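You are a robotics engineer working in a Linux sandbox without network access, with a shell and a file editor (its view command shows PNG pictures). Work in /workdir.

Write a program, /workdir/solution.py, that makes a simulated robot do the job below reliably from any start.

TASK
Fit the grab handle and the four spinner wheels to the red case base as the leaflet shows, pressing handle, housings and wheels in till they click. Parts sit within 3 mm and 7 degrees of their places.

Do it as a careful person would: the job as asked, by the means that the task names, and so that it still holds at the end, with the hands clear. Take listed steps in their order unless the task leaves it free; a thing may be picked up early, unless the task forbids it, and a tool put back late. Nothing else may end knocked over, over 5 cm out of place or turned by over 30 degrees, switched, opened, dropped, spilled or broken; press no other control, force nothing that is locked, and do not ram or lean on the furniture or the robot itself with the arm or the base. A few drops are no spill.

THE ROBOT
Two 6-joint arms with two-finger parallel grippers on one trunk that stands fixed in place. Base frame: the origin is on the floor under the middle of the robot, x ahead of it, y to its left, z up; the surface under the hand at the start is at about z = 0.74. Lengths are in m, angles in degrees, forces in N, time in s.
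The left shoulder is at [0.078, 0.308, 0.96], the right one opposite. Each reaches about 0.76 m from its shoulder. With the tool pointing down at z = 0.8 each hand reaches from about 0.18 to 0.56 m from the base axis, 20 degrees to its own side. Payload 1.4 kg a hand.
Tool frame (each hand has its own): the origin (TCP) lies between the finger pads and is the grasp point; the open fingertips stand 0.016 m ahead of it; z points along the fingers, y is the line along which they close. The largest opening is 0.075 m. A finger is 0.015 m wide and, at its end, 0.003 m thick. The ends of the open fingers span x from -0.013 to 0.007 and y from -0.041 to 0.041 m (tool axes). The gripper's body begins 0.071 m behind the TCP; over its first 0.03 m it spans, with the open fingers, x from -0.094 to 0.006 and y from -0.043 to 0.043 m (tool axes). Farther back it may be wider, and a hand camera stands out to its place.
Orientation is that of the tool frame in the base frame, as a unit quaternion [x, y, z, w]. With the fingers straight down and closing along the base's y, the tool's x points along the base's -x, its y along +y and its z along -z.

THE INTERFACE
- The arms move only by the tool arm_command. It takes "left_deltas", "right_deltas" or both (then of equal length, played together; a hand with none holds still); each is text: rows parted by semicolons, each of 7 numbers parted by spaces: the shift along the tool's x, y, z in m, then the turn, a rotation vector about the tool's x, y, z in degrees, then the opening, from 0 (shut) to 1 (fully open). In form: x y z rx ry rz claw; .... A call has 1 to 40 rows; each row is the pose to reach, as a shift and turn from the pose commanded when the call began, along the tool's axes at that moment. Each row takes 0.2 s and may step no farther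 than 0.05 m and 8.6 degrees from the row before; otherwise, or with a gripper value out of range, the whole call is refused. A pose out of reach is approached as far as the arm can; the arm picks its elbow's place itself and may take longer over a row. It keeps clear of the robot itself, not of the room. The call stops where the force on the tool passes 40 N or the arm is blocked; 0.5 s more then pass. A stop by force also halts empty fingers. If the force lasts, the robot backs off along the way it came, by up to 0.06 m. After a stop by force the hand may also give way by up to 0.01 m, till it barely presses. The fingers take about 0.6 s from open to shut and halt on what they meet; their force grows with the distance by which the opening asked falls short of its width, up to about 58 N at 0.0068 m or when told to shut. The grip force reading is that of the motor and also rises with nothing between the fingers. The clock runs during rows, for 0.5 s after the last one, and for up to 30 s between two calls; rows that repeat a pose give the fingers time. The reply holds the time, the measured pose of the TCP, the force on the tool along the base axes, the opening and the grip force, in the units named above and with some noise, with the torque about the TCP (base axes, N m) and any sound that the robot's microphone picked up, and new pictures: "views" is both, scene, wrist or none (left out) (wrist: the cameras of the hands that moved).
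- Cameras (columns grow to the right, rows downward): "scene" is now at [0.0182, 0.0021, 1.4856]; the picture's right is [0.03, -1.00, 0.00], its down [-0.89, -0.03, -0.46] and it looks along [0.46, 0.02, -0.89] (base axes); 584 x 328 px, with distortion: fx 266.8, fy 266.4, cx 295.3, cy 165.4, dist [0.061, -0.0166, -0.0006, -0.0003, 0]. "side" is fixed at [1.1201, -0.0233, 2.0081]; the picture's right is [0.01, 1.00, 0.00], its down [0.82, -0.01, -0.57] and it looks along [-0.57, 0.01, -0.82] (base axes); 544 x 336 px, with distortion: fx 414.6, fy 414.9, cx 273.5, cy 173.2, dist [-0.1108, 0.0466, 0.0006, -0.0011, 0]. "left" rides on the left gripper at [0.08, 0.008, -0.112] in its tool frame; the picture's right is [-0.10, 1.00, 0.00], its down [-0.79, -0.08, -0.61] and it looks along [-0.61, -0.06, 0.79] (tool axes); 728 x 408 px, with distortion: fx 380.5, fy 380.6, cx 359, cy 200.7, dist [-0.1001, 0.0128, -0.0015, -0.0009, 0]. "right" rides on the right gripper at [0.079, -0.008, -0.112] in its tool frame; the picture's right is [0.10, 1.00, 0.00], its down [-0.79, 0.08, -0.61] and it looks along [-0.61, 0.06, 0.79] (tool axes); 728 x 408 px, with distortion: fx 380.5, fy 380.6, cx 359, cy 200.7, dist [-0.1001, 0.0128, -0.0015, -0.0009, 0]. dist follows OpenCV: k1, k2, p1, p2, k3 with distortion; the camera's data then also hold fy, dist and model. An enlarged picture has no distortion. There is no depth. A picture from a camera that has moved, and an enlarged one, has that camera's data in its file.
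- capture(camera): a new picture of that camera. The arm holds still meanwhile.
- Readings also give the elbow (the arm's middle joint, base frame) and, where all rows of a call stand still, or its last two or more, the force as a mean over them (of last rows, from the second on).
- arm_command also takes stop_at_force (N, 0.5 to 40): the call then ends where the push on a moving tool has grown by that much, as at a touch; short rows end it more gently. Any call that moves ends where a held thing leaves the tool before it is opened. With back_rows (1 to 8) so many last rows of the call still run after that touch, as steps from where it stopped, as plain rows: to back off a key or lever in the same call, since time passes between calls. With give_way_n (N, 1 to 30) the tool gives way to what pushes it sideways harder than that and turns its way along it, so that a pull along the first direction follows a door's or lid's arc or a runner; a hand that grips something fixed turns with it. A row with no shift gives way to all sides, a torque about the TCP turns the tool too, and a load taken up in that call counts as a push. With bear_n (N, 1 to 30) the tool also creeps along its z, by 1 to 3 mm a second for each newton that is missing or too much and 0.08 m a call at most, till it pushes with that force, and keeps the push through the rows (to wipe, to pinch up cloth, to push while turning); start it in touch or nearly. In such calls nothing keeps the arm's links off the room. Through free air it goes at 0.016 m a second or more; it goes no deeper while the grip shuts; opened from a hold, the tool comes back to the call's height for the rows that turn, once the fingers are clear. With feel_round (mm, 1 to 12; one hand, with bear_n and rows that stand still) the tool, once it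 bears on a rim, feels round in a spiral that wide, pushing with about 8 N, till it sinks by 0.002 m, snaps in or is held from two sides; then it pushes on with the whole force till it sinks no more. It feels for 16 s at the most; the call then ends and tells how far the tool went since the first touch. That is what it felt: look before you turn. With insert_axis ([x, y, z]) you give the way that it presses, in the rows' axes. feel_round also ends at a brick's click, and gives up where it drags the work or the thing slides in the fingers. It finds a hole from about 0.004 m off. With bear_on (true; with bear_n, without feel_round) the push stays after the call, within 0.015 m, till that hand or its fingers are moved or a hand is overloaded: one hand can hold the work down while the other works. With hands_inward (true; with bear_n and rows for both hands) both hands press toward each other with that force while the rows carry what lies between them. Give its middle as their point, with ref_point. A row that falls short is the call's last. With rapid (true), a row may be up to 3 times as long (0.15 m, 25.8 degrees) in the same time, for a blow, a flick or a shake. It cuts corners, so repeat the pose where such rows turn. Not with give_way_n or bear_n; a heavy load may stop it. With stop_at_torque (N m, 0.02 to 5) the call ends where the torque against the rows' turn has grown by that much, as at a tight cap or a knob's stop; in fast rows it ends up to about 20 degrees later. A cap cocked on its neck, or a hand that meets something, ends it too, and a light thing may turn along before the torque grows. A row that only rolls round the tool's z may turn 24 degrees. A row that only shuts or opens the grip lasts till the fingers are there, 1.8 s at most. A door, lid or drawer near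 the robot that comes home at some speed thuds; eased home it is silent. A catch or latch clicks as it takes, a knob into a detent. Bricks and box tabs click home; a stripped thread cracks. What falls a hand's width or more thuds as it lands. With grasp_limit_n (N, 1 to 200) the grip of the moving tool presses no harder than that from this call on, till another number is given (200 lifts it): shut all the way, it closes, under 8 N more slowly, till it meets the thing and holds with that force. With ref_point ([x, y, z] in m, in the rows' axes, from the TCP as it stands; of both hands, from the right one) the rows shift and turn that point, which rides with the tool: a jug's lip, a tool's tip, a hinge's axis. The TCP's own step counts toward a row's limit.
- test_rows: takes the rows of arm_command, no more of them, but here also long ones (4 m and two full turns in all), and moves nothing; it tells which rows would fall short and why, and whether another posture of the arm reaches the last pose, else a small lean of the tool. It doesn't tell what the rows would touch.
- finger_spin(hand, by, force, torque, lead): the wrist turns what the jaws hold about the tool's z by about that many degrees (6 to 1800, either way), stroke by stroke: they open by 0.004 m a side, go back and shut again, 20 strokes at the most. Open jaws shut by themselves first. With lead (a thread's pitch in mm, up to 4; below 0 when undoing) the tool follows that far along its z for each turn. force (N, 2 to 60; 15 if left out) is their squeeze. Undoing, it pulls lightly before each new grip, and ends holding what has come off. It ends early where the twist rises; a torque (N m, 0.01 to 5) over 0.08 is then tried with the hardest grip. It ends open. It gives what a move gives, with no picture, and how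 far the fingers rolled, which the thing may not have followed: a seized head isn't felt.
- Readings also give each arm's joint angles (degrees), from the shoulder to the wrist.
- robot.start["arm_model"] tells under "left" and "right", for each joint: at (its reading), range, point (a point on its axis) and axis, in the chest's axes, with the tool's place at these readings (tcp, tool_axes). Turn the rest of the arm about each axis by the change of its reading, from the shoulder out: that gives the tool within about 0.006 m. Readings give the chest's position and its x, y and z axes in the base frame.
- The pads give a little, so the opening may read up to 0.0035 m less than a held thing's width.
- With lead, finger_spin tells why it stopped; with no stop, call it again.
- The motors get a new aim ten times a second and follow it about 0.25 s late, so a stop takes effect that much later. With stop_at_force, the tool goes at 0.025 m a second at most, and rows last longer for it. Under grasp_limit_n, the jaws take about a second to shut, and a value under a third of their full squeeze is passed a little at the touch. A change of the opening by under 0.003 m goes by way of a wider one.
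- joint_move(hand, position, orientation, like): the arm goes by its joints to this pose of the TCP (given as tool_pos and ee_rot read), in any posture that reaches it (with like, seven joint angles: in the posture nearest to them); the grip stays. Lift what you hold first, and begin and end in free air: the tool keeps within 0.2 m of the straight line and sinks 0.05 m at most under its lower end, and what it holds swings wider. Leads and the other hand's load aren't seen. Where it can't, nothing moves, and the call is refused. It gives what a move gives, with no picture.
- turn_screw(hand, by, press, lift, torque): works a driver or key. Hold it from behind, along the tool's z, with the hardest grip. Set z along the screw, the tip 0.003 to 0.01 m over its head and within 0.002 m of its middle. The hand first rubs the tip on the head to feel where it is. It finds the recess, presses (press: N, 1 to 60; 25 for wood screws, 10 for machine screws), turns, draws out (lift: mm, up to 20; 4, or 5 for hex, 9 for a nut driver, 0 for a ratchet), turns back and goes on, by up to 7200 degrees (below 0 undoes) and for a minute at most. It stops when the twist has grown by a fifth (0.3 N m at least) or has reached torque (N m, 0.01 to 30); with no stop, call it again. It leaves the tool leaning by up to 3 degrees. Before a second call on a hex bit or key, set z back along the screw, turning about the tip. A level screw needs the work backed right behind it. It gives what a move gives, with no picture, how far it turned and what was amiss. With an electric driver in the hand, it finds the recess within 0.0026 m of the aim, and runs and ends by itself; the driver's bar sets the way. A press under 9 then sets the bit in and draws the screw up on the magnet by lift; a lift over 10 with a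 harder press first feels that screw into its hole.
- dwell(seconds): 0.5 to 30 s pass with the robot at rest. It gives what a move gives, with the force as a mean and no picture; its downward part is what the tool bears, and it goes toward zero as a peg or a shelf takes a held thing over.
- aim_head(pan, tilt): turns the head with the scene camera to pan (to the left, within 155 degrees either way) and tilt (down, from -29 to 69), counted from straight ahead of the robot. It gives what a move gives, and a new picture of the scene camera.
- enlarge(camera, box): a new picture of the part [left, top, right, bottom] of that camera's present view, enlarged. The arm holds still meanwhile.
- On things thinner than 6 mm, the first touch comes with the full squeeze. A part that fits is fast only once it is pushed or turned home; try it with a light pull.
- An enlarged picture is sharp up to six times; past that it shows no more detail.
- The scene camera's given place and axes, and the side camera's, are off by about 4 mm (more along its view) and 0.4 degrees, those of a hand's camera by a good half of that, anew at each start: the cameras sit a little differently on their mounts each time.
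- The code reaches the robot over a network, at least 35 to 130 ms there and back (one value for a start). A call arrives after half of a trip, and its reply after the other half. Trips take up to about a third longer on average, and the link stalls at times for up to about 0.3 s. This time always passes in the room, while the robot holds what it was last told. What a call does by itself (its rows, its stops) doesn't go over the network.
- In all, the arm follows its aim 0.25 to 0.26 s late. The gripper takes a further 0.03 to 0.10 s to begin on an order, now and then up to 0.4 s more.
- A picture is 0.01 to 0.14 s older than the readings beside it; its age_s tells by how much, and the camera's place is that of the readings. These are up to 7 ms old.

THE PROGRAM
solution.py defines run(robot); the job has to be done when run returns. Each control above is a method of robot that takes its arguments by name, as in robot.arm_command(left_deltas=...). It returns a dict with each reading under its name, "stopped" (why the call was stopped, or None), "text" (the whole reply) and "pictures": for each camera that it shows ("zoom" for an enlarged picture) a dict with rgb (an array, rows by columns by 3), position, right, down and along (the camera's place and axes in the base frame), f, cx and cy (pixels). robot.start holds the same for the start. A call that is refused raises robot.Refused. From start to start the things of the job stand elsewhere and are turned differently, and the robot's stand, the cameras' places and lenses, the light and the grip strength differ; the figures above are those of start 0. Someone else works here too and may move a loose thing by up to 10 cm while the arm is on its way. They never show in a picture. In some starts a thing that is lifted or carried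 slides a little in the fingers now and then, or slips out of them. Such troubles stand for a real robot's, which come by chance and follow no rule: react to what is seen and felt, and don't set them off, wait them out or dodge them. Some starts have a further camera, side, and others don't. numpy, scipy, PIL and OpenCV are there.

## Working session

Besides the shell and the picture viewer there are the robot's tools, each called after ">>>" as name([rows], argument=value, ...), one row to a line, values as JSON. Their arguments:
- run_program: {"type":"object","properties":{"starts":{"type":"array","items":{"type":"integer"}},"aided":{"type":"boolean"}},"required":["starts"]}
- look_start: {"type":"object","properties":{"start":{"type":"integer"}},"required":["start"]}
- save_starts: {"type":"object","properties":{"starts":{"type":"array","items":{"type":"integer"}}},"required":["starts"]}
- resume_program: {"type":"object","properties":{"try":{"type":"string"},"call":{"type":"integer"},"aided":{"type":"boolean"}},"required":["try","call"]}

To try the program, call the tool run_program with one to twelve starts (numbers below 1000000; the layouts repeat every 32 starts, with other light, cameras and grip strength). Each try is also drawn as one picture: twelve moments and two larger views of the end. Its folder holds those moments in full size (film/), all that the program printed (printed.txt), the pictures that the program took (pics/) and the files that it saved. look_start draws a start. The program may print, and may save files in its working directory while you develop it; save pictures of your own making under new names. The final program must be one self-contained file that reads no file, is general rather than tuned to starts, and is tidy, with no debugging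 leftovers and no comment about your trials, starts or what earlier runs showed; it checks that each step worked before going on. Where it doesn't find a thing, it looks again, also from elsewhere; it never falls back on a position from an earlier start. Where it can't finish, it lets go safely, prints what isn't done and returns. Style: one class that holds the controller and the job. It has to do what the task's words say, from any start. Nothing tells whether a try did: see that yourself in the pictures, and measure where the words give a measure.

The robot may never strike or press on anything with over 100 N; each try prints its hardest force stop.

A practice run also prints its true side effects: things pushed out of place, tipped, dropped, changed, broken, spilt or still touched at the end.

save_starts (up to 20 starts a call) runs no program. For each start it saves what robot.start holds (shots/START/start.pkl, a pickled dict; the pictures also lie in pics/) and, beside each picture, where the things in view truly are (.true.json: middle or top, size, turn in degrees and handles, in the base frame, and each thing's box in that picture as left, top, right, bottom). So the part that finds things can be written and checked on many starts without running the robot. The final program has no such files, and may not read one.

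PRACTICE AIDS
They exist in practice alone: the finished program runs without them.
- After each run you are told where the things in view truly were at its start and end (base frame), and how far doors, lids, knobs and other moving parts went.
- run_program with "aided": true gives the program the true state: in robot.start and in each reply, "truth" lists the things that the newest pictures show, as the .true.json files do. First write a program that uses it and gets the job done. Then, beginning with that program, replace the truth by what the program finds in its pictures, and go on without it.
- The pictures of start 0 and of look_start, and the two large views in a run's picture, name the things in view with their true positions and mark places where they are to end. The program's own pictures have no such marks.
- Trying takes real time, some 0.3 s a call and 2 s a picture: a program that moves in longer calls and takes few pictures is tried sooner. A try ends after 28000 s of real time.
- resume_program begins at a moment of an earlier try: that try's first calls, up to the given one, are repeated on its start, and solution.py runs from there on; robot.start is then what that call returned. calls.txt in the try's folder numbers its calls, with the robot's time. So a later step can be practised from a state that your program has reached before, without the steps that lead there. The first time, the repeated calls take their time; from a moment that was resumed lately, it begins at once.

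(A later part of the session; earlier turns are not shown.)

View /workdir/pics/leaf.png

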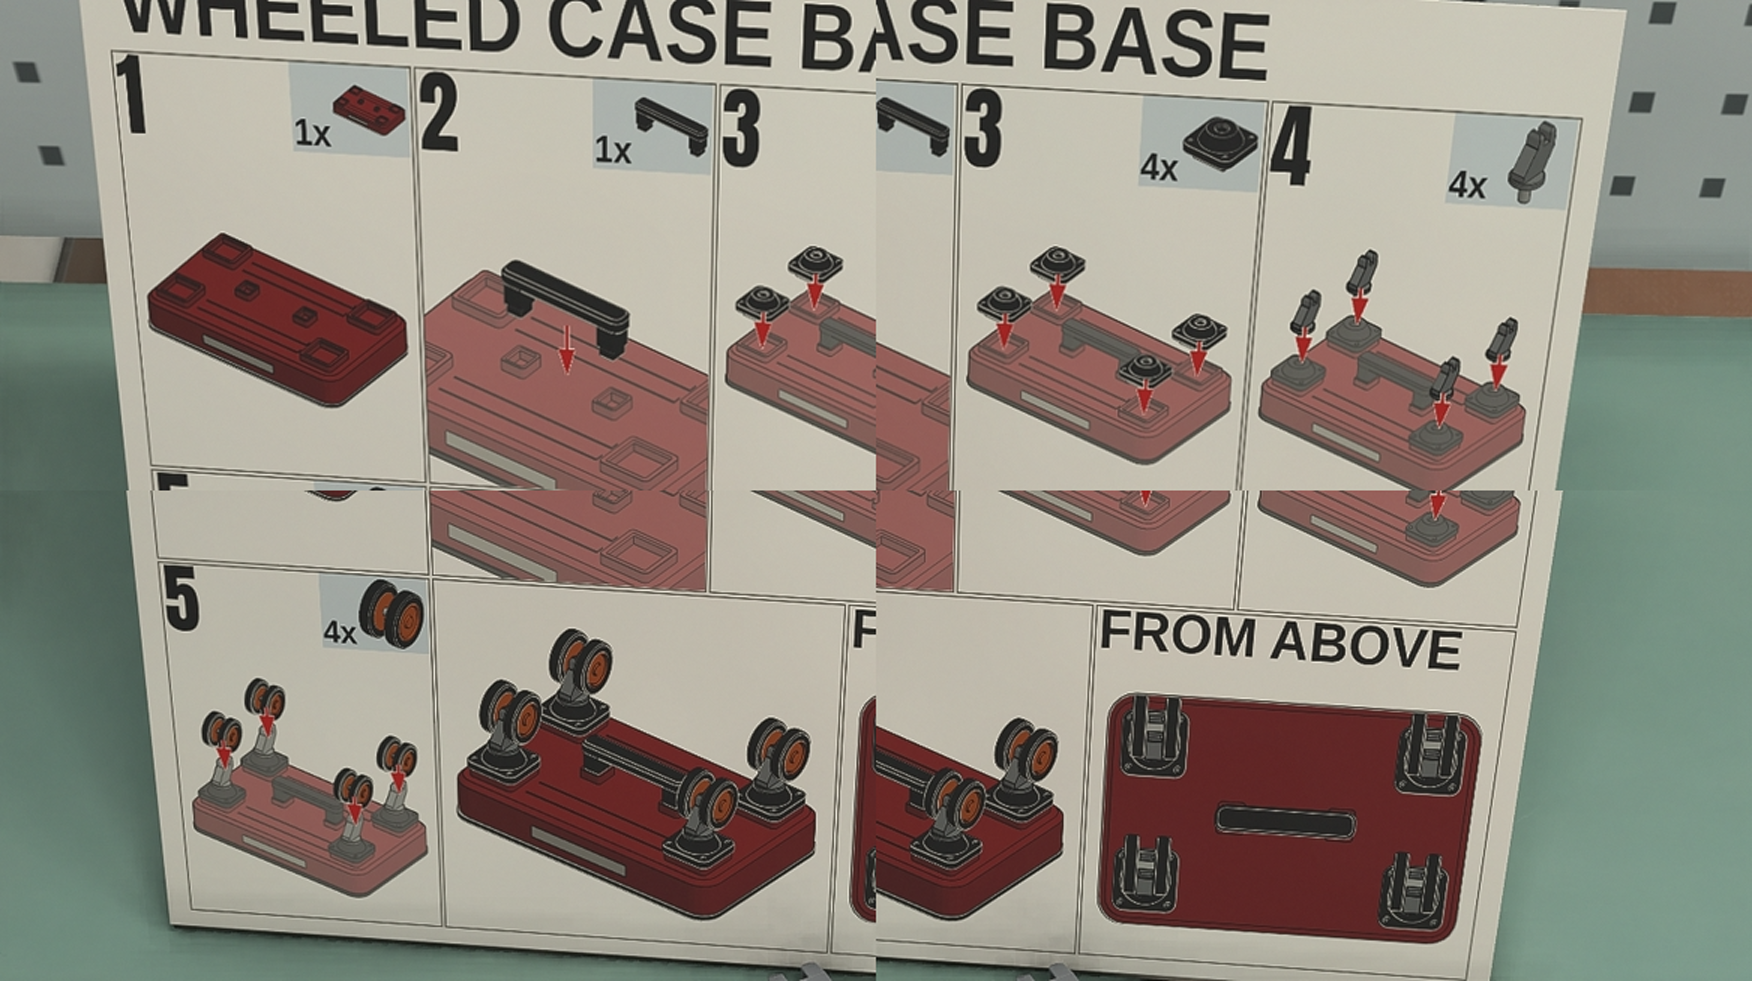

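```bash
cd /workdir; python3 -c "
import cv2,numpy as np
ims=[cv2.imread(f'runs/002_start0/pics/00{i}_zoom.png') for i in range(6,9)]
ims.append(cv2.resize(cv2.imread('runs/002_start0/pics/009_scene.png'),(584,327)))
a=np.vstack([np.hstack([ims[0],ims[1]]),np.hstack([ims[2],ims[3]])])
cv2.imwrite('pics/parts.png',cv2.resize(a,None,fx=1.5,fy=1.5,interpolation=cv2.INTER_CUBIC))
ims=[cv2.imread(f'shots/{i}/pics/000_scene.png')[40:260,100:500] for i in range(16)]
a=np.vstack([np.hstack(ims[i*4:i*4+4]) for i in range(4)])
cv2.imwrite('pics/all.png',a)
"
python3 - <<'EOF'
import json,pickle
for i in range(16):
    s=pickle.load(open(f'/workdir/shots/{i}/start.pkl','rb'))
    th={}
    for c in ['scene','side','left','right']:
        try:
            for t in json.load(open(f'/workdir/shots/{i}/pics/000_{c}.true.json'))['things']:
                th[(t['name'],tuple(t['centre']))]=t
        except Exception as e: pass
    print('==',i,list(s['pictures'].keys()),s['left_tool_pos'],s['right_tool_pos'], s['head pan, tilt'], s['chest position'])
    for k in sorted(th):
        t=th[k]; print('   ',t['name'],t['centre'],t['yaw'],t['tilt'], t['size'] if i<3 and t['name'] in('red case base','grab handle') else '')
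EOF
```

```text
== 0 ['scene', 'right', 'left', 'side'] [0.2885, 0.4215, 0.969] [0.3122, -0.2414, 0.9976] [1.9, 62.5] [0.0, 0.0001, 0.9601]
    fork stand [0.498, 0.272, 0.752] -107.0 0 
    grab handle [0.286, -0.278, 0.758] 88.0 0 [0.116, 0.022, 0.037]
    red case base [0.413, -0.001, 0.767] -90.0 0 [0.302, 0.192, 0.053]
    swivel housing [0.261, 0.003, 0.754] -72.0 0 
    swivel housing [0.265, 0.329, 0.754] -168.0 0 
    swivel housing [0.267, 0.177, 0.754] -164.0 0 
    swivel housing [0.516, 0.408, 0.754] 0.0 0 
    twin wheel [0.243, -0.069, 0.765] -99.0 0 
    twin wheel [0.327, -0.32, 0.765] 123.0 158 
    twin wheel [0.462, -0.424, 0.765] -108.0 0 
    twin wheel [0.597, -0.403, 0.765] -158.0 0 
    wheel fork [0.38, 0.225, 0.754] -165.0 68 
    wheel fork [0.471, 0.289, 0.76] -106.0 68 
    wheel fork [0.55, 0.096, 0.754] 37.0 66 
    wheel fork [0.588, 0.02, 0.753] 26.0 105 
    wheel stand [0.473, -0.277, 0.745] -84.0 0 
== 1 ['scene', 'right', 'left', 'side'] [0.3384, 0.1992, 0.9712] [0.3201, -0.0974, 0.9716] [0.3, 59.8] [-0.0001, 0.0002, 0.96]
    fork stand [0.55, 0.355, 0.752] -90.0 0 
    grab handle [0.284, -0.264, 0.758] -100.0 0 [0.116, 0.022, 0.037]
    red case base [0.455, 0.08, 0.767] -90.0 0 [0.302, 0.192, 0.053]
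    swivel housing [0.304, 0.11, 0.754] 156.0 0 
    swivel housing [0.306, 0.197, 0.754] 78.0 0 
    swivel housing [0.309, 0.298, 0.754] -86.0 0 
    swivel housing [0.429, 0.312, 0.754] -29.0 0 
    twin wheel [0.353, -0.3, 0.765] -107.0 0 
    twin wheel [0.364, -0.211, 0.765] 53.0 0 
    twin wheel [0.498, -0.098, 0.765] -64.0 124 
    twin wheel [0.646, -0.297, 0.765] -64.0 0 
    wheel fork [0.387, 0.4, 0.754] -115.0 68 
    wheel fork [0.394, 0.429, 0.754] 84.0 68 
    wheel fork [0.537, 0.423, 0.756] -174.0 56 
    wheel fork [0.663, 0.348, 0.754] -3.0 68 
    wheel stand [0.506, -0.195, 0.745] -87.0 0 
== 2 ['scene', 'right', 'left', 'side'] [0.3185, 0.0964, 0.9728] [0.2566, -0.4706, 0.9699] [-9.3, 64.8] [-0.0, -0.0, 0.9599]
    fork stand [0.5, 0.205, 0.752] -90.0 0 
    grab handle [0.437, -0.521, 0.758] 52.0 0 [0.116, 0.022, 0.037]
    red case base [0.437, -0.068, 0.767] -92.0 0 [0.302, 0.192, 0.053]
    swivel housing [0.269, 0.19, 0.754] -61.0 0 
    swivel housing [0.282, 0.03, 0.754] 3.0 0 
    swivel housing [0.384, 0.241, 0.754] 148.0 0 
    swivel housing [0.447, 0.378, 0.754] -43.0 0 
    twin wheel [0.26, -0.308, 0.765] 90.0 0 
    twin wheel [0.273, -0.486, 0.765] 130.0 0 
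    twin wheel [0.384, -0.266, 0.768] 140.0 10 
    twin wheel [0.593, -0.413, 0.765] -19.0 0 
    wheel fork [0.37, 0.17, 0.754] -34.0 68 
    wheel fork [0.504, 0.281, 0.754] 56.0 108 
    wheel fork [0.558, 0.363, 0.754] -39.0 68 
    wheel fork [0.639, 0.206, 0.754] -178.0 68 
    wheel stand [0.475, -0.35, 0.745] -90.0 0 
== 3 ['scene', 'right', 'left', 'side'] [0.2548, 0.0894, 1.0049] [0.2992, -0.1454, 0.9724] [-2.0, 64.3] [0.0001, 0.0001, 0.9599]
    fork stand [0.45, 0.255, 0.752] -90.0 0 
    grab handle [0.253, -0.334, 0.758] 164.0 0 
    red case base [0.398, -0.012, 0.767] 87.0 0 
    swivel housing [0.232, 0.08, 0.754] 82.0 0 
    swivel housing [0.242, 0.287, 0.754] 49.0 0 
    swivel housing [0.335, 0.302, 0.754] 78.0 0 
    swivel housing [0.599, 0.352, 0.754] 126.0 0 
    twin wheel [0.203, -0.047, 0.765] -103.0 0 
    twin wheel [0.317, -0.231, 0.765] -101.0 0 
    twin wheel [0.417, -0.449, 0.765] 12.0 0 
    twin wheel [0.603, -0.328, 0.765] 62.0 0 
    wheel fork [0.222, 0.149, 0.753] -56.0 105 
    wheel fork [0.282, 0.429, 0.754] 4.0 66 
    wheel fork [0.434, 0.344, 0.754] 132.0 68 
    wheel fork [0.565, 0.299, 0.754] 7.0 68 
    wheel stand [0.425, -0.3, 0.745] -90.0 0 
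== 4 ['scene', 'right', 'left', 'side'] [0.3287, 0.2202, 0.9715] [0.3209, -0.0953, 0.9721] [3.1, 59.1] [-0.0, -0.0001, 0.9598]
    fork stand [0.567, 0.31, 0.752] -92.0 0 
    grab handle [0.306, -0.122, 0.758] -81.0 0 
    red case base [0.46, 0.012, 0.767] -88.0 0 
    swivel housing [0.313, 0.428, 0.754] -174.0 0 
    swivel housing [0.341, 0.255, 0.754] 123.0 0 
    swivel housing [0.427, 0.315, 0.754] 179.0 0 
    swivel housing [0.435, 0.418, 0.754] -122.0 0 
    twin wheel [0.374, -0.232, 0.765] 153.0 0 
    twin wheel [0.439, -0.345, 0.765] 46.0 0 
    twin wheel [0.518, -0.44, 0.765] 62.0 0 
    twin wheel [0.605, -0.038, 0.765] -105.0 0 
    wheel fork [0.477, 0.496, 0.754] 66.0 68 
    wheel fork [0.489, 0.266, 0.754] 32.0 66 
    wheel fork [0.602, 0.375, 0.756] 146.0 56 
    wheel fork [0.631, 0.125, 0.754] -107.0 68 
    wheel stand [0.525, -0.25, 0.745] -90.0 0 
== 5 ['scene', 'right', 'left', 'side'] [0.3048, 0.3872, 0.9726] [0.3367, -0.3564, 0.9721] [-13.7, 59.1] [-0.0001, 0.0001, 0.96]
    fork stand [0.45, 0.205, 0.752] -90.0 0 
    grab handle [0.267, -0.321, 0.758] -94.0 0 
    red case base [0.355, -0.07, 0.767] -90.0 0 
    swivel housing [0.244, 0.284, 0.754] -152.0 0 
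    swivel housing [0.296, 0.134, 0.754] -97.0 0 
    swivel housing [0.358, 0.377, 0.754] 132.0 0 
    swivel housing [0.493, 0.339, 0.754] 107.0 0 
    twin wheel [0.425, -0.481, 0.765] 141.0 0 
    twin wheel [0.518, -0.201, 0.765] 85.0 0 
    twin wheel [0.585, -0.458, 0.765] -8.0 0 
    twin wheel [0.609, -0.384, 0.765] 126.0 0 
    wheel fork [0.203, 0.207, 0.754] 15.0 68 
    wheel fork [0.24, 0.112, 0.754] -110.0 68 
    wheel fork [0.55, 0.142, 0.754] 156.0 68 
    wheel fork [0.568, 0.269, 0.754] 89.0 68 
    wheel stand [0.425, -0.35, 0.745] -90.0 0 
== 6 ['scene', 'right', 'left', 'side'] [0.3435, 0.1983, 0.9719] [0.3081, -0.1255, 0.9724] [6.3, 59.0] [-0.0001, 0.0002, 0.9599]
    fork stand [0.6, 0.305, 0.752] -90.0 0 
    grab handle [0.371, -0.038, 0.758] -73.0 0 
    red case base [0.521, 0.054, 0.767] -91.0 0 
    swivel housing [0.363, 0.081, 0.754] -121.0 0 
    swivel housing [0.369, 0.339, 0.754] -98.0 0 
    swivel housing [0.407, 0.451, 0.754] -172.0 0 
    swivel housing [0.454, 0.338, 0.754] -59.0 0 
    twin wheel [0.38, -0.369, 0.765] 14.0 0 
    twin wheel [0.593, -0.403, 0.765] -9.0 0 
    twin wheel [0.644, -0.159, 0.771] 0.0 0 
    twin wheel [0.659, -0.26, 0.771] 13.0 0 
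    wheel fork [0.394, 0.225, 0.754] 173.0 66 
    wheel fork [0.544, 0.421, 0.753] 136.0 105 
    wheel fork [0.614, 0.433, 0.754] 77.0 68 
    wheel fork [0.665, 0.137, 0.754] -14.0 68 
    wheel stand [0.59, -0.208, 0.745] -79.0 0 
== 7 ['scene', 'right', 'left', 'side'] [0.3132, 0.1156, 0.9727] [0.3078, -0.1255, 0.9722] [-6.4, 56.2] [-0.0001, 0.0001, 0.9599]
    fork stand [0.504, 0.318, 0.752] -91.0 0 
    grab handle [0.675, -0.265, 0.758] 76.0 0 
    red case base [0.405, 0.03, 0.767] -90.0 0 
    swivel housing [0.26, 0.35, 0.754] -95.0 0 
    swivel housing [0.284, 0.262, 0.754] -49.0 0 
    swivel housing [0.366, 0.415, 0.754] -113.0 0 
    swivel housing [0.379, 0.3, 0.754] -151.0 0 
    twin wheel [0.29, -0.255, 0.765] 150.0 0 
    twin wheel [0.338, -0.266, 0.765] 53.0 142 
    twin wheel [0.455, -0.407, 0.765] -23.0 0 
    twin wheel [0.565, -0.013, 0.765] 154.0 0 
    wheel fork [0.228, 0.134, 0.754] 92.0 68 
    wheel fork [0.497, 0.335, 0.759] -122.0 105 
    wheel fork [0.549, 0.125, 0.754] 93.0 69 
    wheel fork [0.577, 0.217, 0.753] -134.0 105 
    wheel stand [0.482, -0.241, 0.745] -92.0 0 
== 8 ['scene', 'right', 'left', 'side'] [0.3021, 0.1409, 0.9723] [0.3048, -0.1318, 0.9717] [13.0, 62.1] [0.0001, 0.0001, 0.9599]
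    fork stand [0.5, 0.305, 0.752] -90.0 0 
    grab handle [0.419, -0.41, 0.758] -165.0 0 
    red case base [0.405, 0.022, 0.767] -89.0 0 
    swivel housing [0.253, 0.335, 0.754] 106.0 0 
    swivel housing [0.298, 0.229, 0.754] -85.0 0 
    swivel housing [0.368, 0.318, 0.754] 74.0 0 
    swivel housing [0.384, 0.414, 0.754] 174.0 0 
    twin wheel [0.312, -0.383, 0.765] 42.0 0 
    twin wheel [0.319, -0.178, 0.765] -59.0 0 
    twin wheel [0.321, -0.296, 0.765] 10.0 0 
    twin wheel [0.635, -0.167, 0.765] 85.0 0 
    wheel fork [0.338, 0.51, 0.754] -35.0 68 
    wheel fork [0.365, 0.214, 0.754] 173.0 69 
    wheel fork [0.529, 0.429, 0.754] 58.0 68 
    wheel fork [0.544, 0.107, 0.753] -146.0 105 
    wheel stand [0.475, -0.25, 0.745] -90.0 0 
== 9 ['scene', 'right', 'left', 'side'] [0.3102, 0.2459, 1.018] [0.2959, -0.4072, 0.9707] [22.4, 52.2] [0.0, -0.0001, 0.9602]
    fork stand [0.55, 0.405, 0.752] -90.0 0 
    grab handle [0.382, -0.129, 0.758] 58.0 0 
    red case base [0.441, 0.111, 0.767] -37.0 0 
    swivel housing [0.312, 0.598, 0.754] 82.0 0 
    swivel housing [0.365, 0.458, 0.754] 109.0 0 
    swivel housing [0.401, 0.351, 0.754] 143.0 0 
    swivel housing [0.483, 0.591, 0.754] -144.0 0 
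    twin wheel [0.398, -0.249, 0.765] 44.0 0 
    twin wheel [0.489, -0.291, 0.765] 11.0 0 
    twin wheel [0.687, -0.201, 0.765] 19.0 0 
    twin wheel [0.726, -0.112, 0.765] 170.0 0 
    wheel fork [0.424, 0.521, 0.754] -110.0 68 
    wheel fork [0.477, 0.293, 0.754] 143.0 68 
    wheel fork [0.614, 0.398, 0.754] -36.0 94 
    wheel fork [0.646, 0.456, 0.754] 77.0 68 
    wheel stand [0.525, -0.15, 0.745] -90.0 0 
== 10 ['scene', 'right', 'left', 'side'] [0.2303, 0.4969, 0.9698] [0.2717, -0.0396, 0.9715] [7.1, 57.6] [0.0002, -0.0, 0.96]
    fork stand [0.548, 0.345, 0.752] -96.0 0 
    grab handle [0.432, -0.28, 0.758] -104.0 0 
    red case base [0.538, 0.09, 0.767] -92.0 0 
    swivel housing [0.379, 0.095, 0.754] 172.0 0 
    swivel housing [0.416, 0.509, 0.754] 137.0 0 
    swivel housing [0.53, 0.54, 0.754] 86.0 0 
    swivel housing [0.657, 0.499, 0.754] 107.0 0 
    twin wheel [0.391, -0.074, 0.765] -158.0 0 
    twin wheel [0.425, -0.176, 0.765] 8.0 0 
    twin wheel [0.593, -0.364, 0.765] 116.0 0 
    twin wheel [0.614, -0.31, 0.765] -171.0 79 
    wheel fork [0.365, 0.268, 0.754] 50.0 68 
    wheel fork [0.386, 0.342, 0.754] 84.0 68 
    wheel fork [0.437, 0.354, 0.753] 155.0 105 
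    wheel fork [0.537, 0.42, 0.756] 8.0 72 
    wheel stand [0.576, -0.203, 0.745] -87.0 0 
== 11 ['scene', 'right', 'left', 'side'] [0.3449, 0.3578, 0.9721] [0.2797, 0.0242, 0.9711] [6.0, 58.1] [0.0001, 0.0001, 0.9599]
    fork stand [0.45, 0.405, 0.752] -90.0 0 
    grab handle [0.289, -0.105, 0.758] -92.0 0 
    red case base [0.355, 0.13, 0.767] -90.0 0 
    swivel housing [0.206, 0.082, 0.754] 137.0 0 
    swivel housing [0.209, 0.347, 0.754] -167.0 0 
    swivel housing [0.231, 0.463, 0.754] 12.0 0 
    swivel housing [0.326, 0.394, 0.754] -90.0 0 
    twin wheel [0.22, -0.107, 0.765] 161.0 0 
    twin wheel [0.381, -0.154, 0.771] -90.0 11 
    twin wheel [0.496, -0.039, 0.765] -44.0 0 
    twin wheel [0.638, -0.077, 0.765] -163.0 0 
    wheel fork [0.22, 0.232, 0.754] -146.0 68 
    wheel fork [0.344, 0.533, 0.753] 113.0 105 
    wheel fork [0.518, 0.164, 0.754] -160.0 68 
    wheel fork [0.53, 0.283, 0.754] -68.0 68 
    wheel stand [0.425, -0.15, 0.745] -90.0 0 
== 12 ['scene', 'right', 'left', 'side'] [0.2671, 0.4521, 0.9687] [0.343, -0.1942, 0.9717] [4.9, 60.0] [-0.0001, 0.0, 0.9601]
    fork stand [0.542, 0.399, 0.752] -94.0 0 
    grab handle [0.345, -0.239, 0.758] -21.0 0 
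    red case base [0.455, 0.08, 0.767] -90.0 0 
    swivel housing [0.294, 0.114, 0.754] 65.0 0 
    swivel housing [0.334, 0.508, 0.754] -83.0 0 
    swivel housing [0.352, 0.301, 0.754] 161.0 0 
    swivel housing [0.679, 0.379, 0.754] 51.0 0 
    twin wheel [0.483, -0.383, 0.765] -32.0 0 
    twin wheel [0.572, -0.356, 0.765] 146.0 0 
    twin wheel [0.609, -0.039, 0.765] -60.0 0 
    twin wheel [0.714, -0.24, 0.765] 117.0 0 
    wheel fork [0.416, 0.28, 0.754] 73.0 68 
    wheel fork [0.499, 0.497, 0.754] -104.0 68 
    wheel fork [0.535, 0.358, 0.759] -143.0 105 
    wheel fork [0.622, 0.072, 0.754] -28.0 68 
    wheel stand [0.525, -0.2, 0.745] -90.0 0 
== 13 ['scene', 'right', 'left', 'side'] [0.2802, 0.4365, 0.9707] [0.2745, -0.1892, 1.0288] [-14.9, 52.6] [-0.0001, 0.0, 0.9601]
    fork stand [0.543, 0.24, 0.752] -88.0 0 
    grab handle [0.335, -0.235, 0.758] -40.0 0 
    red case base [0.42, -0.006, 0.767] -84.0 0 
    swivel housing [0.312, 0.232, 0.754] -70.0 0 
    swivel housing [0.399, 0.385, 0.754] -120.0 0 
    swivel housing [0.414, 0.288, 0.754] 110.0 0 
    swivel housing [0.434, 0.207, 0.754] -95.0 0 
    twin wheel [0.34, -0.351, 0.765] -47.0 0 
    twin wheel [0.499, -0.451, 0.765] -112.0 0 
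    twin wheel [0.647, -0.434, 0.765] 145.0 0 
    twin wheel [0.691, -0.344, 0.765] -92.0 0 
    wheel fork [0.523, 0.36, 0.753] -59.0 105 
    wheel fork [0.556, 0.079, 0.754] 108.0 68 
    wheel fork [0.643, 0.215, 0.753] -53.0 105 
    wheel fork [0.758, 0.237, 0.754] 174.0 68 
    wheel stand [0.525, -0.3, 0.745] -90.0 0 
== 14 ['scene', 'right', 'left', 'side'] [0.2925, 0.1607, 0.9953] [0.3142, -0.1102, 0.9729] [-8.6, 63.3] [-0.0001, 0.0, 0.9601]
    fork stand [0.5, 0.255, 0.752] -90.0 0 
    grab handle [0.347, -0.262, 0.758] -88.0 0 
    red case base [0.406, 0.003, 0.767] -179.0 0 
    swivel housing [0.325, 0.245, 0.754] -151.0 0 
    swivel housing [0.352, 0.359, 0.754] 67.0 0 
    swivel housing [0.392, 0.159, 0.754] 88.0 0 
    swivel housing [0.651, 0.291, 0.754] 110.0 0 
    twin wheel [0.269, -0.313, 0.765] -134.0 0 
    twin wheel [0.275, -0.425, 0.765] -86.0 0 
    twin wheel [0.429, -0.159, 0.765] 74.0 0 
    twin wheel [0.446, -0.21, 0.765] -121.0 118 
    wheel fork [0.264, 0.12, 0.754] 158.0 68 
    wheel fork [0.419, 0.251, 0.753] -166.0 105 
    wheel fork [0.454, 0.166, 0.754] 57.0 68 
    wheel fork [0.497, 0.349, 0.753] 39.0 105 
    wheel stand [0.482, -0.311, 0.745] -85.0 0 
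== 15 ['scene', 'right', 'left', 'side'] [0.3247, 0.2279, 0.9971] [0.2691, -0.0542, 0.9722] [12.3, 68.8] [0.0, 0.0, 0.96]
    fork stand [0.45, 0.305, 0.752] -90.0 0 
    grab handle [0.459, -0.378, 0.758] -138.0 0 
    red case base [0.359, 0.013, 0.767] 8.0 0 
    swivel housing [0.21, 0.215, 0.754] 89.0 0 
    swivel housing [0.26, 0.289, 0.754] 170.0 0 
    swivel housing [0.351, 0.183, 0.754] -8.0 0 
    swivel housing [0.627, 0.351, 0.754] -53.0 0 
    twin wheel [0.225, -0.332, 0.765] -135.0 0 
    twin wheel [0.236, -0.184, 0.765] 173.0 0 
    twin wheel [0.296, -0.12, 0.765] 21.0 76 
    twin wheel [0.605, -0.211, 0.765] -107.0 0 
    wheel fork [0.188, 0.487, 0.754] 21.0 68 
    wheel fork [0.347, 0.363, 0.754] -105.0 68 
    wheel fork [0.406, 0.47, 0.754] -85.0 68 
    wheel fork [0.581, 0.457, 0.754] -22.0 68 
    wheel stand [0.413, -0.216, 0.745] -80.0 0 
```

View /workdir/pics/parts.png

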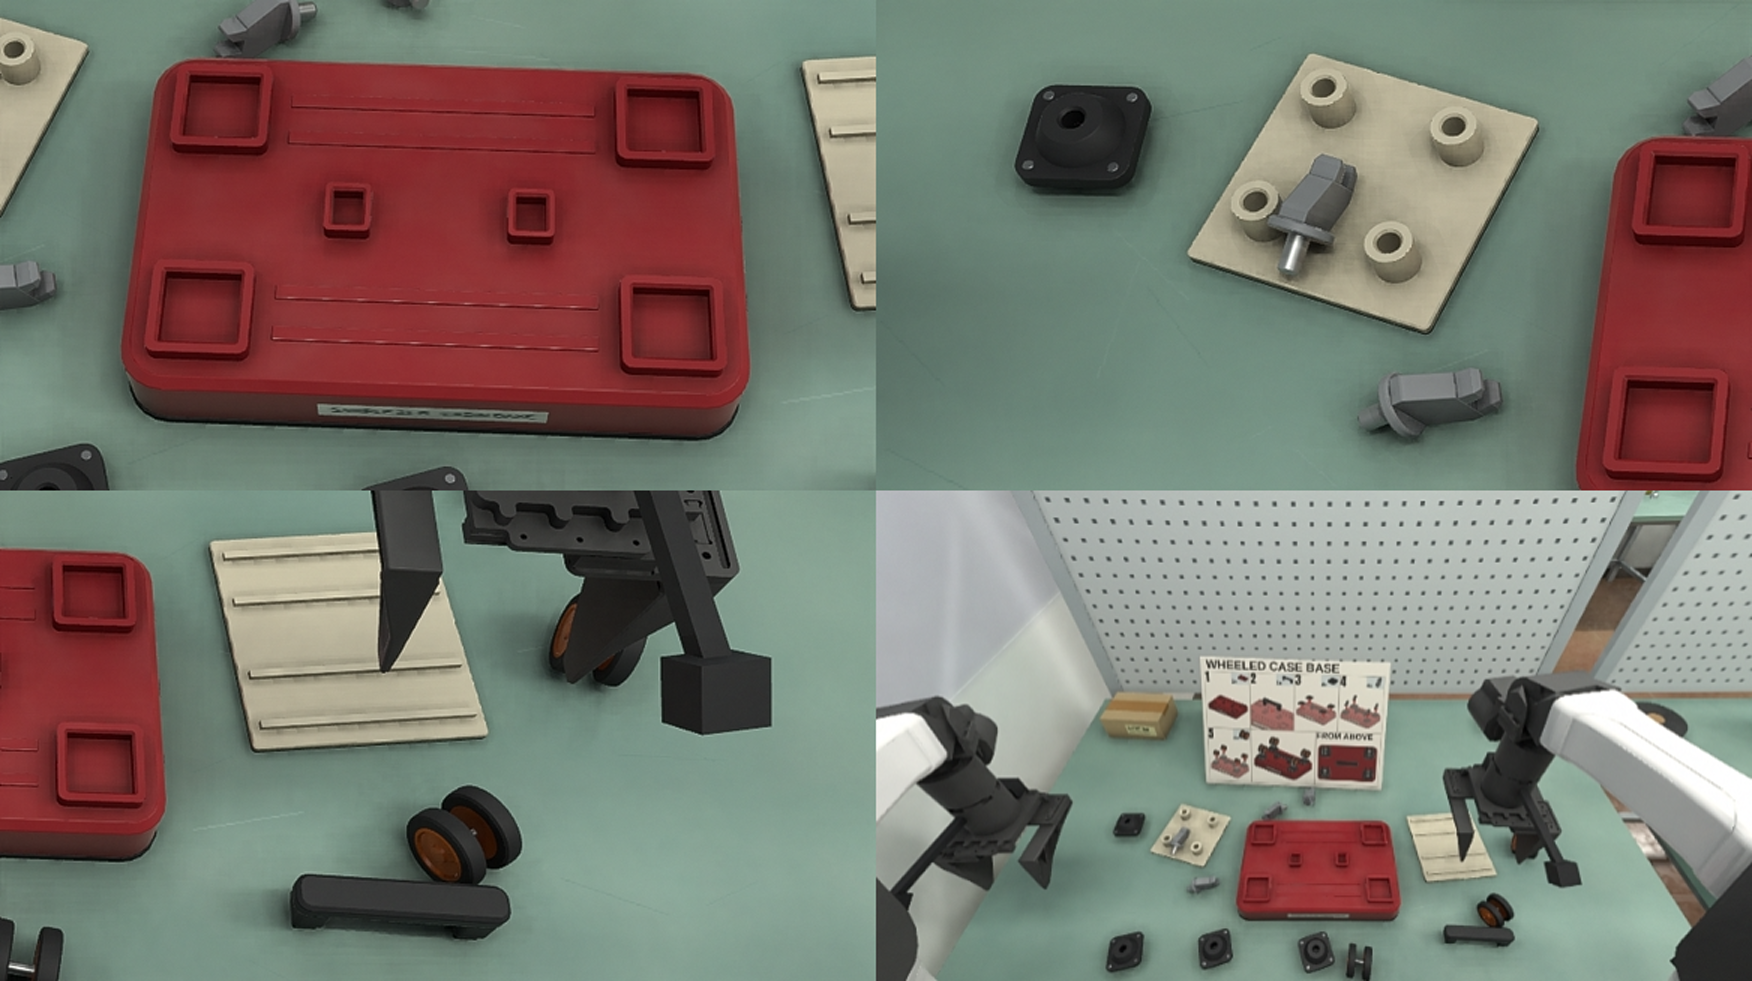

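View /workdir/pics/all.png

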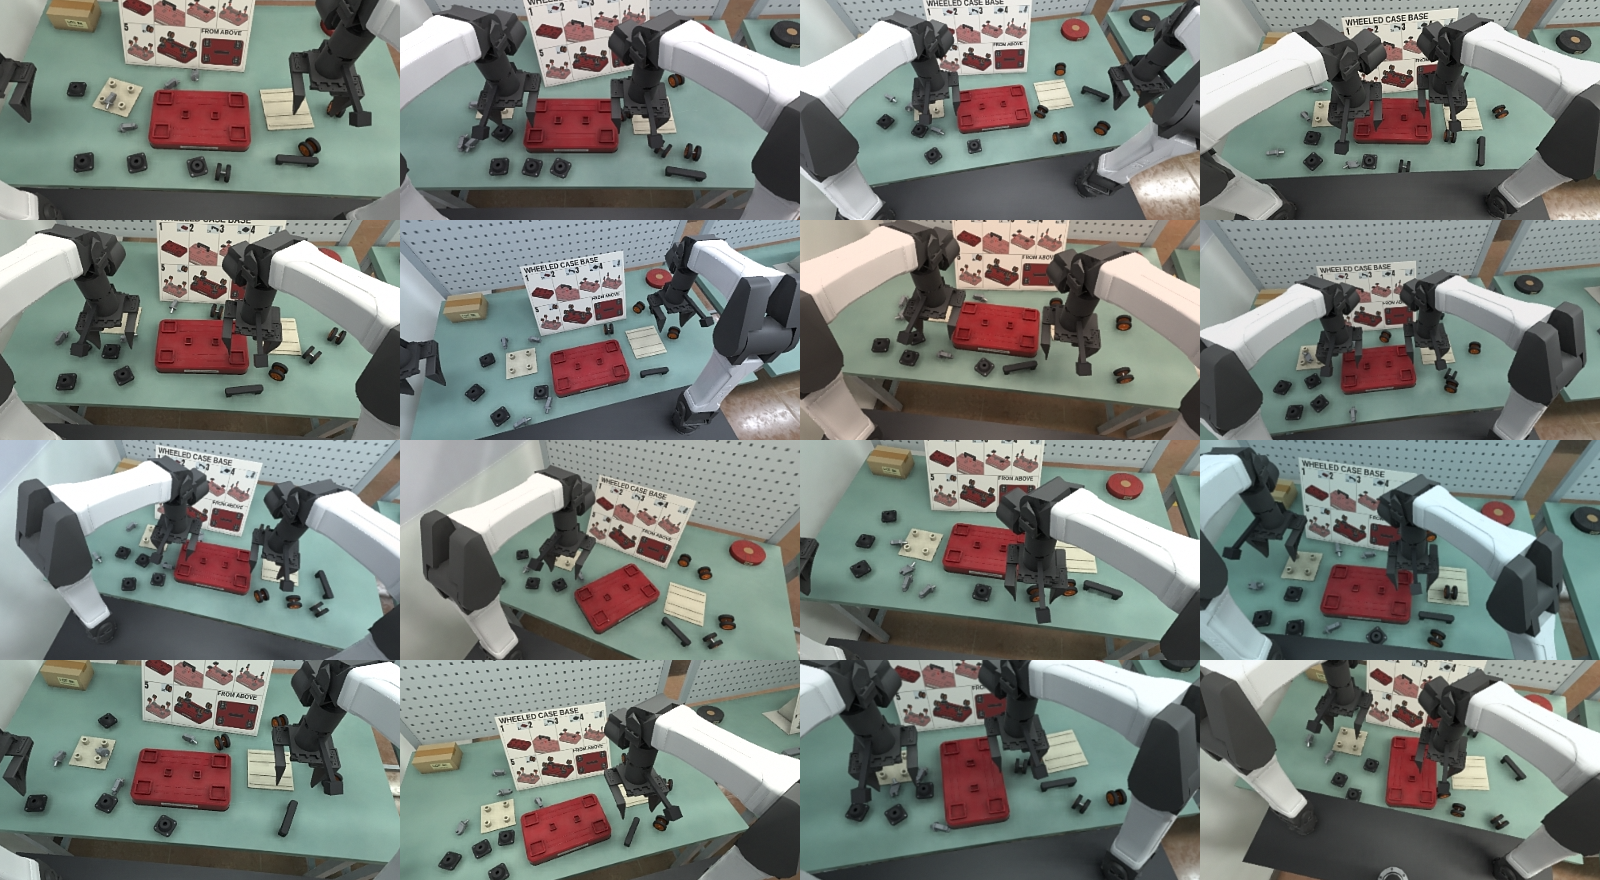

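```bash
cd /workdir; cat > /tmp/k.py <<'EOF'
import pickle,numpy as np
from scipy.spatial.transform import Rotation as Rot
np.set_printoptions(precision=4,suppress=True,linewidth=150)
def canon(m):
    at=np.radians(m['at']); P=np.array(m['point']); A=np.array(m['axis'])
    tcp=np.array(m['tcp']); TA=np.array(m['tool_axes'])
    tgt=np.radians([0,0,0,90,0,90,0])
    for j in range(7):
        if j==2: continue
        R=Rot.from_rotvec(A[j]/np.linalg.norm(A[j])*(tgt[j]-at[j])).as_matrix()
        p=P[j].copy()
        P[j+1:]=(P[j+1:]-p)@R.T+p; A[j+1:]=A[j+1:]@R.T; tcp=R@(tcp-p)+p; TA=TA@R.T
    return P,A,tcp,TA
for side in ['left','right']:
    L=[]
    for i in range(16):
        s=pickle.load(open(f'shots/{i}/start.pkl','rb'))
        P,A,t,TA=canon(s['arm_model'][side]); L.append(np.vstack([P,A,t,TA]))
    L=np.array(L); print(side, s['arm_model'][side]['range']); print(np.hstack([L.mean(0),L.std(0)]))
for i in range(4):
    s=pickle.load(open(f'shots/{i}/start.pkl','rb'))
    for c in ['left','right']:
        p=s['pictures'][c]; R=Rot.from_quat(s[c+'_ee_rot']).as_matrix()
        print(c,R.T@(p['position']-s[c+'_tool_pos']),R.T@p['right'],R.T@p['along'],{k:v for k,v in p.items() if k in('f','cx','cy','fy','dist')})
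    print({k:v for k,v in s['pictures']['scene'].items() if k!='rgb'})
EOF
python3 /tmp/k.py; pip list 2>/dev/null | head -60; which gcc g++ cc; lscpu | grep -E "Model name|Flags" | cut -c1-600
```

```text
left [[-148.0, 173.0], [-88.0, 118.0], [0.0, 0.0], [2.0, 175.0], [-88.0, 88.0], [2.0, 178.0], [-118.0, 118.0]]
[[ 0.06    0.3    -0.0409  0.      0.      0.    ]
 [ 0.08    0.3    -0.      0.      0.      0.    ]
 [ 0.08    0.3    -0.      0.      0.      0.    ]
 [ 0.08    0.3     0.264   0.      0.      0.    ]
 [ 0.325   0.3     0.324   0.      0.      0.    ]
 [ 0.399   0.3     0.3635  0.      0.      0.0001]
 [ 0.4343  0.3     0.324   0.      0.      0.0001]
 [ 0.      0.     -1.      0.      0.      0.    ]
 [ 0.      1.      0.      0.0001  0.      0.    ]
 [ 0.      0.      0.      0.      0.      0.    ]
 [ 0.      1.      0.      0.0001  0.      0.    ]
 [ 0.      1.      0.      0.0001  0.      0.    ]
 [-0.      0.      1.      0.0001  0.      0.    ]
 [-1.      0.      0.      0.      0.0001  0.0001]
 [ 0.5653  0.3     0.28    0.      0.0001  0.0001]
 [-0.     -0.     -1.      0.0001  0.0001  0.    ]
 [ 0.      1.      0.      0.0001  0.      0.0001]
 [ 1.     -0.     -0.      0.      0.0001  0.0001]]
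right [[-148.0, 173.0], [-88.0, 118.0], [0.0, 0.0], [2.0, 175.0], [-88.0, 88.0], [2.0, 178.0], [-118.0, 118.0]]
[[ 0.06   -0.3    -0.0409  0.      0.      0.    ]
 [ 0.08   -0.3    -0.      0.      0.      0.    ]
 [ 0.08   -0.3    -0.      0.      0.      0.    ]
 [ 0.08   -0.3     0.264   0.      0.      0.    ]
 [ 0.325  -0.3     0.324   0.      0.      0.    ]
 [ 0.399  -0.3     0.3635  0.      0.      0.    ]
 [ 0.4343 -0.3     0.324   0.      0.      0.    ]
 [ 0.      0.      1.      0.      0.      0.    ]
 [ 0.      1.      0.      0.0001  0.      0.    ]
 [ 0.      0.      0.      0.      0.      0.    ]
 [ 0.      1.      0.      0.0001  0.      0.    ]
 [ 0.      1.      0.      0.0001  0.      0.    ]
 [-0.      0.     -1.      0.0001  0.      0.    ]
 [ 1.     -0.     -0.      0.      0.0001  0.0001]
 [ 0.5653 -0.3     0.28    0.0001  0.      0.0001]
 [-0.      0.     -1.      0.0001  0.0001  0.    ]
 [-0.      1.      0.      0.0001  0.      0.0001]
 [ 1.     -0.     -0.      0.      0.0001  0.0001]]
left [ 0.0789  0.0091 -0.1122] [-0.0997  0.995  -0.001 ] [-0.609  -0.0601  0.7909] {'f': 380.5, 'cx': 359.0, 'cy': 200.7, 'fy': 380.6, 'dist': array([-0.1001,  0.0128, -0.0015, -0.0009,  0.    ])}
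right [ 0.0796 -0.0077 -0.1117] [ 0.0964  0.9954 -0.0003] [-0.6091  0.0592  0.7909] {'f': 380.5, 'cx': 359.0, 'cy': 200.7, 'fy': 380.6, 'dist': array([-0.1001,  0.0128, -0.0015, -0.0009,  0.    ])}
{'position': array([0.0182, 0.0021, 1.4856]), 'right': array([ 0.0328, -0.9995,  0.    ]), 'down': array([-0.8868, -0.0291, -0.4612]), 'along': array([ 0.4609,  0.0151, -0.8873]), 'f': 266.8, 'cx': 295.3, 'cy': 165.4, 'fy': 266.4, 'dist': array([ 0.061 , -0.0166, -0.0006, -0.0003,  0.    ]), 'model': 'radial', 'age_s': 0.113}
left [ 0.0787  0.0089 -0.1126] [-0.0979  0.9953  0.    ] [-0.6097 -0.06    0.7904] {'f': 380.5, 'cx': 359.0, 'cy': 200.7, 'fy': 380.6, 'dist': array([-0.1001,  0.0128, -0.0015, -0.0009,  0.    ])}
right [ 0.0797 -0.0073 -0.1115] [0.0947 0.9955 0.0016] [-0.6093  0.0568  0.7908] {'f': 380.5, 'cx': 359.0, 'cy': 200.7, 'fy': 380.6, 'dist': array([-0.1001,  0.0128, -0.0015, -0.0009,  0.    ])}
{'position': array([0.0216, 0.0004, 1.4887]), 'right': array([ 0.0056, -1.    ,  0.    ]), 'down': array([-0.8642, -0.0048, -0.5032]), 'along': array([ 0.5032,  0.0028, -0.8642]), 'f': 252.1, 'cx': 295.3, 'cy': 165.4, 'fy': 251.7, 'dist': array([ 0.061 , -0.0166, -0.0006, -0.0003,  0.    ]), 'model': 'radial', 'age_s': 0.031}
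left [ 0.0805  0.0073 -0.1122] [-0.0972  0.9952 -0.0007] [-0.609  -0.0587  0.791 ] {'f': 380.5, 'cx': 359.0, 'cy': 200.7, 'fy': 380.6, 'dist': array([-0.1001,  0.0128, -0.0015, -0.0009,  0.    ])}
right [ 0.0795 -0.0078 -0.1117] [0.0977 0.9953 0.0002] [-0.6107  0.0597  0.7896] {'f': 380.5, 'cx': 359.0, 'cy': 200.7, 'fy': 380.6, 'dist': array([-0.1001,  0.0128, -0.0015, -0.0009,  0.    ])}
{'position': array([ 0.0147, -0.0099,  1.4831]), 'right': array([-0.1613, -0.9869,  0.    ]), 'down': array([-0.8929,  0.1459, -0.4259]), 'along': array([ 0.4204, -0.0687, -0.9047]), 'f': 194.5, 'cx': 295.3, 'cy': 165.4, 'fy': 194.2, 'dist': array([ 0.061 , -0.0166, -0.0006, -0.0003,  0.    ]), 'model': 'radial', 'age_s': 0.019}
left [ 0.0809  0.0075 -0.1121] [-0.0983  0.9951 -0.0012] [-0.6096 -0.0593  0.7905] {'f': 380.5, 'cx': 359.0, 'cy': 200.7, 'fy': 380.6, 'dist': array([-0.1001,  0.0128, -0.0015, -0.0009,  0.    ])}
right [ 0.0796 -0.008  -0.1116] [ 0.0962  0.9954 -0.0008] [-0.6083  0.0594  0.7915] {'f': 380.5, 'cx': 359.0, 'cy': 200.7, 'fy': 380.6, 'dist': array([-0.1001,  0.0128, -0.0015, -0.0009,  0.    ])}
{'position': array([ 0.016 , -0.0021,  1.4836]), 'right': array([-0.0353, -0.9994,  0.    ]), 'down': array([-0.9007,  0.0318, -0.4332]), 'along': array([ 0.433 , -0.0153, -0.9013]), 'f': 201.2, 'cx': 295.3, 'cy': 165.4, 'fy': 200.9, 'dist': array([ 0.061 , -0.0166, -0.0006, -0.0003,  0.    ]), 'model': 'radial', 'age_s': 0.037}which: no gcc in (/usr/local/sbin:/usr/local/bin:/usr/sbin:/usr/bin:/sbin:/bin)
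which: no g++ in (/usr/local/sbin:/usr/local/bin:/usr/sbin:/usr/bin:/sbin:/bin)
which: no cc in (/usr/local/sbin:/usr/local/bin:/usr/sbin:/usr/bin:/sbin:/bin)
bash: lscpu: command not found
```

```bash
mkdir -p /workdir/dev && cd /workdir && cat > dev/kin.py <<'EOF'
import numpy as np
from scipy.spatial.transform import Rotation

SIGN = {'left': 1.0, 'right': -1.0}
UPPER, FORE, FORE_BEND = 0.264, float(np.hypot(0.245, 0.06)), float(np.arctan2(0.06, 0.245))
LIMITS = np.radians([[-148, 148], [-88, 118], [14, 175], [-88, 88], [-88, 88], [-118, 118]])
TOOL0 = np.array([[0, 0, 1.0], [0, 1, 0], [-1, 0, 0]])

def rx(a):
    c, s = np.cos(a), np.sin(a); return np.array([[1, 0, 0], [0, c, -s], [0, s, c]])
def ry(a):
    c, s = np.cos(a), np.sin(a); return np.array([[c, 0, s], [0, 1, 0], [-s, 0, c]])
def rz(a):
    c, s = np.cos(a), np.sin(a); return np.array([[c, -s, 0], [s, c, 0], [0, 0, 1]])
def pose(R=np.eye(3), p=(0, 0, 0)):
    T = np.eye(4); T[:3, :3] = R; T[:3, 3] = p; return T
def inv(T):
    return pose(T[:3, :3].T, -T[:3, :3].T @ T[:3, 3])
def rotvec(R): return Rotation.from_matrix(R).as_rotvec()
def expm(v): return Rotation.from_rotvec(v).as_matrix()

def q_from_reading(hand, a):
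    s = SIGN[hand]
    return np.radians([-s * a[0], a[1], a[3], a[4], s * (a[5] - 90), -s * a[6]])
def reading_from_q(hand, q):
    s = SIGN[hand]; d = np.degrees(q)
    return [-s * d[0], d[1], 0.0, d[2], d[3], 90 + s * d[4], -s * d[5]]

def fk(hand, q, chain=False):
    R = rz(q[0]); p = np.array([0.06, 0.3 * SIGN[hand], 0.96]) + R @ [0.02, 0, 0]; pts = [p]
    R = R @ ry(q[1]); p = p + R @ [0, 0, UPPER]; pts.append(p)
    R = R @ ry(q[2] - np.pi / 2); p = p + R @ [0.245, 0, 0.06]; pts.append(p)
    R = R @ ry(q[3]); p = p + R @ [0.074, 0, 0]; pts.append(p)
    R = R @ rz(q[4]) @ rx(q[5]); p = p + R @ [0.1663, 0, -0.044]
    T = pose(R @ TOOL0, p)
    return (T, np.array(pts)) if chain else T

def ik(hand, T):
    R = T[:3, :3] @ TOOL0.T
    w = T[:3, 3] - R @ [0.1663, 0, -0.044] - [0.06, 0.3 * SIGN[hand], 0.96]
    q1 = np.arctan2(w[1], w[0]); M = rz(-q1) @ R
    q5 = np.arcsin(np.clip(M[1, 0], -1, 1)); pitch = np.arctan2(-M[2, 0], M[0, 0]); q6 = np.arctan2(-M[1, 2], M[1, 1])
    r = np.hypot(w[0], w[1]) - 0.02 - 0.074 * np.cos(pitch); z = w[2] + 0.074 * np.sin(pitch)
    d = np.hypot(r, z); c = (d * d - UPPER ** 2 - FORE ** 2) / (2 * UPPER * FORE)
    if abs(c) > 1: return None
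    e = np.arccos(c); q2 = np.arctan2(r, z) - np.arctan2(FORE * np.sin(e), UPPER + FORE * c)
    q3 = e + FORE_BEND; q4 = pitch - q2 - q3 + np.pi / 2
    q = np.array([q1, q2, q3, q4, q5, q6])
    return q if np.all((q >= LIMITS[:, 0]) & (q <= LIMITS[:, 1])) else None

def down(yaw=0.0, tilt=0.0, lean=0.0):
    """Tool axes: pointing down, camera behind; tilted outward by tilt, turned by yaw (degrees)."""
    return rz(np.radians(yaw)) @ ry(-np.radians(tilt)) @ rx(np.radians(lean)) @ np.diag([-1.0, 1, -1])
EOF
cat > dev/exp.py <<'EOF'
import time, pickle, numpy as np
from kin import *
class Rig:
    def __init__(s, robot):
        s.robot = robot; s.last = robot.start; s.open = {'left': 1.0, 'right': 1.0}; s.n = 0; s.log = []
    def call(s, name, **k):
        t = time.time(); r = getattr(s.robot, name)(**k); s.dt = time.time() - t
        if 'left_tool_pos' in r: s.last = r
        return r
    def T(s, h):
        return pose(Rotation.from_quat(s.last[h + '_ee_rot']).as_matrix(), s.last[h + '_tool_pos'])
    def q(s, h): return q_from_reading(h, s.last[h + '_joint angles'])
    def jmove(s, h, T):
        q = ik(h, T)
        assert q is not None, 'no ik'
        return s.call('joint_move', hand=h, position=[float(v) for v in T[:3, 3]], orientation=[float(v) for v in Rotation.from_matrix(T[:3, :3]).as_quat()], like=[float(v) for v in reading_from_q(h, q)])
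    def move(s, h, T, step=0.03, turn=7, grip=None, hold=0, **k):
        D = inv(s.T(h)) @ T; v = np.degrees(rotvec(D[:3, :3])); p = D[:3, 3]
        n = int(max(1, np.ceil(np.linalg.norm(p) / step), np.ceil(np.linalg.norm(v) / turn)))
        if grip is not None: s.open[h] = grip
        rows = [np.r_[p * f, v * f, s.open[h]] for f in list(np.arange(1, n + 1) / n) + [1] * hold]
        return s.call('arm_command', **{h + '_deltas': ';'.join(' '.join('%.5f' % x for x in r) for r in rows)}, **k)
    def shift(s, h, d, **k):
        T = s.T(h); T[:3, 3] += d; return s.move(h, T, **k)
    def grip(s, h, g, n=4, **k):
        s.open[h] = g
        return s.call('arm_command', **{h + '_deltas': ';'.join(['0 0 0 0 0 0 %.4f' % g] * n)}, **k)
    def keep(s, tag, r, cam):
        p = dict(r['pictures'][cam]); p['tag'] = tag
        p['read'] = {k: v for k, v in s.last.items() if k not in ('pictures', 'text', 'arm_model', 'truth')}; p['truth'] = r.get('truth')
        pickle.dump(p, open('%s.pkl' % tag, 'wb')); return p
    def shot(s, tag, cam): return s.keep(tag, s.call('capture', camera=cam), cam)
    def zoom(s, tag, cam, box): return s.keep(tag, s.call('enlarge', camera=cam, box=[int(b) for b in box]), 'zoom')
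CAM = {'left': pose(np.array([[-0.098, 0.9952, 0], [-0.787, -0.0775, -0.612], [-0.6093, -0.06, 0.7907]]).T, [0.08, 0.008, -0.112]),
       'right': pose(np.array([[0.098, 0.9952, 0], [-0.787, 0.0775, -0.612], [-0.6093, 0.06, 0.7907]]).T, [0.08, -0.008, -0.112])}
def look_pose(h, target, R, dist, up=12):
    a = np.radians(up); ray = R @ CAM[h][:3, :3] @ [0, -np.sin(a), np.cos(a)]
    return pose(R, np.array(target) - dist * ray - R @ CAM[h][:3, 3])
EOF
cat > solution.py <<'EOF'
import sys, os
sys.path.insert(0, '/workdir/dev')
from exp import *
np.set_printoptions(precision=4, suppress=True, linewidth=150)
def run(robot):
    print(os.getcwd(), os.cpu_count(), sys.version)
    g = Rig(robot)
    for h in SIGN:
        print(h, (inv(g.T(h)) @ fk(h, g.q(h)))[:3, 3], np.degrees(ik(h, g.T(h)) - g.q(h)))
    views = [('left', 'forkA', (0.38, 0.225, 0.754), [(0, -20), (-70, 0), (70, 0), (0, 25)], 0.19),
             ('left', 'forkB', (0.588, 0.02, 0.753), [(-30, 15), (-90, 0, -25)], 0.20),
             ('left', 'hous', (0.267, 0.177, 0.754), [(-30, -20), (-60, 20)], 0.2),
             ('left', 'base', (0.36, 0.10, 0.79), [(-30, -20), (-60, 15)], 0.2),
             ('right', 'wheel', (0.462, -0.424, 0.765), [(-18, -20), (-18, 20), (72, 10)], 0.2),
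             ('right', 'handle', (0.286, -0.278, 0.758), [(0, -20), (0, 25), (80, 15)], 0.21)]
    for h, name, tgt, os_, d in views:
        for i, o in enumerate(os_):
            T = look_pose(h, tgt, down(*o), d)
            if ik(h, T) is None: print('no ik', name, o); continue
            up = T.copy(); up[2, 3] += 0.0
            r = g.move(h, T, views='none', hold=1); t1 = g.dt
            E = inv(T) @ g.T(h)
            print(name, o, 'z %.3f' % T[2, 3], 'err', g.T(h)[:3, 3] - T[:3, 3], np.degrees(rotvec(E[:3, :3])), r['stopped'], r[h + '_contact_force'], 'dt %.1f' % t1, r['clock'])
            g.shot(f'{name}{i}', h); t2 = g.dt
            g.zoom(f'{name}{i}z', h, [359 - 160, 120 - 90, 359 + 160, 120 + 90]); print('   ', t2, g.dt)
        g.shift(h, [0, 0, 0.08], views='none')
EOF
```

```text
(no output)
```

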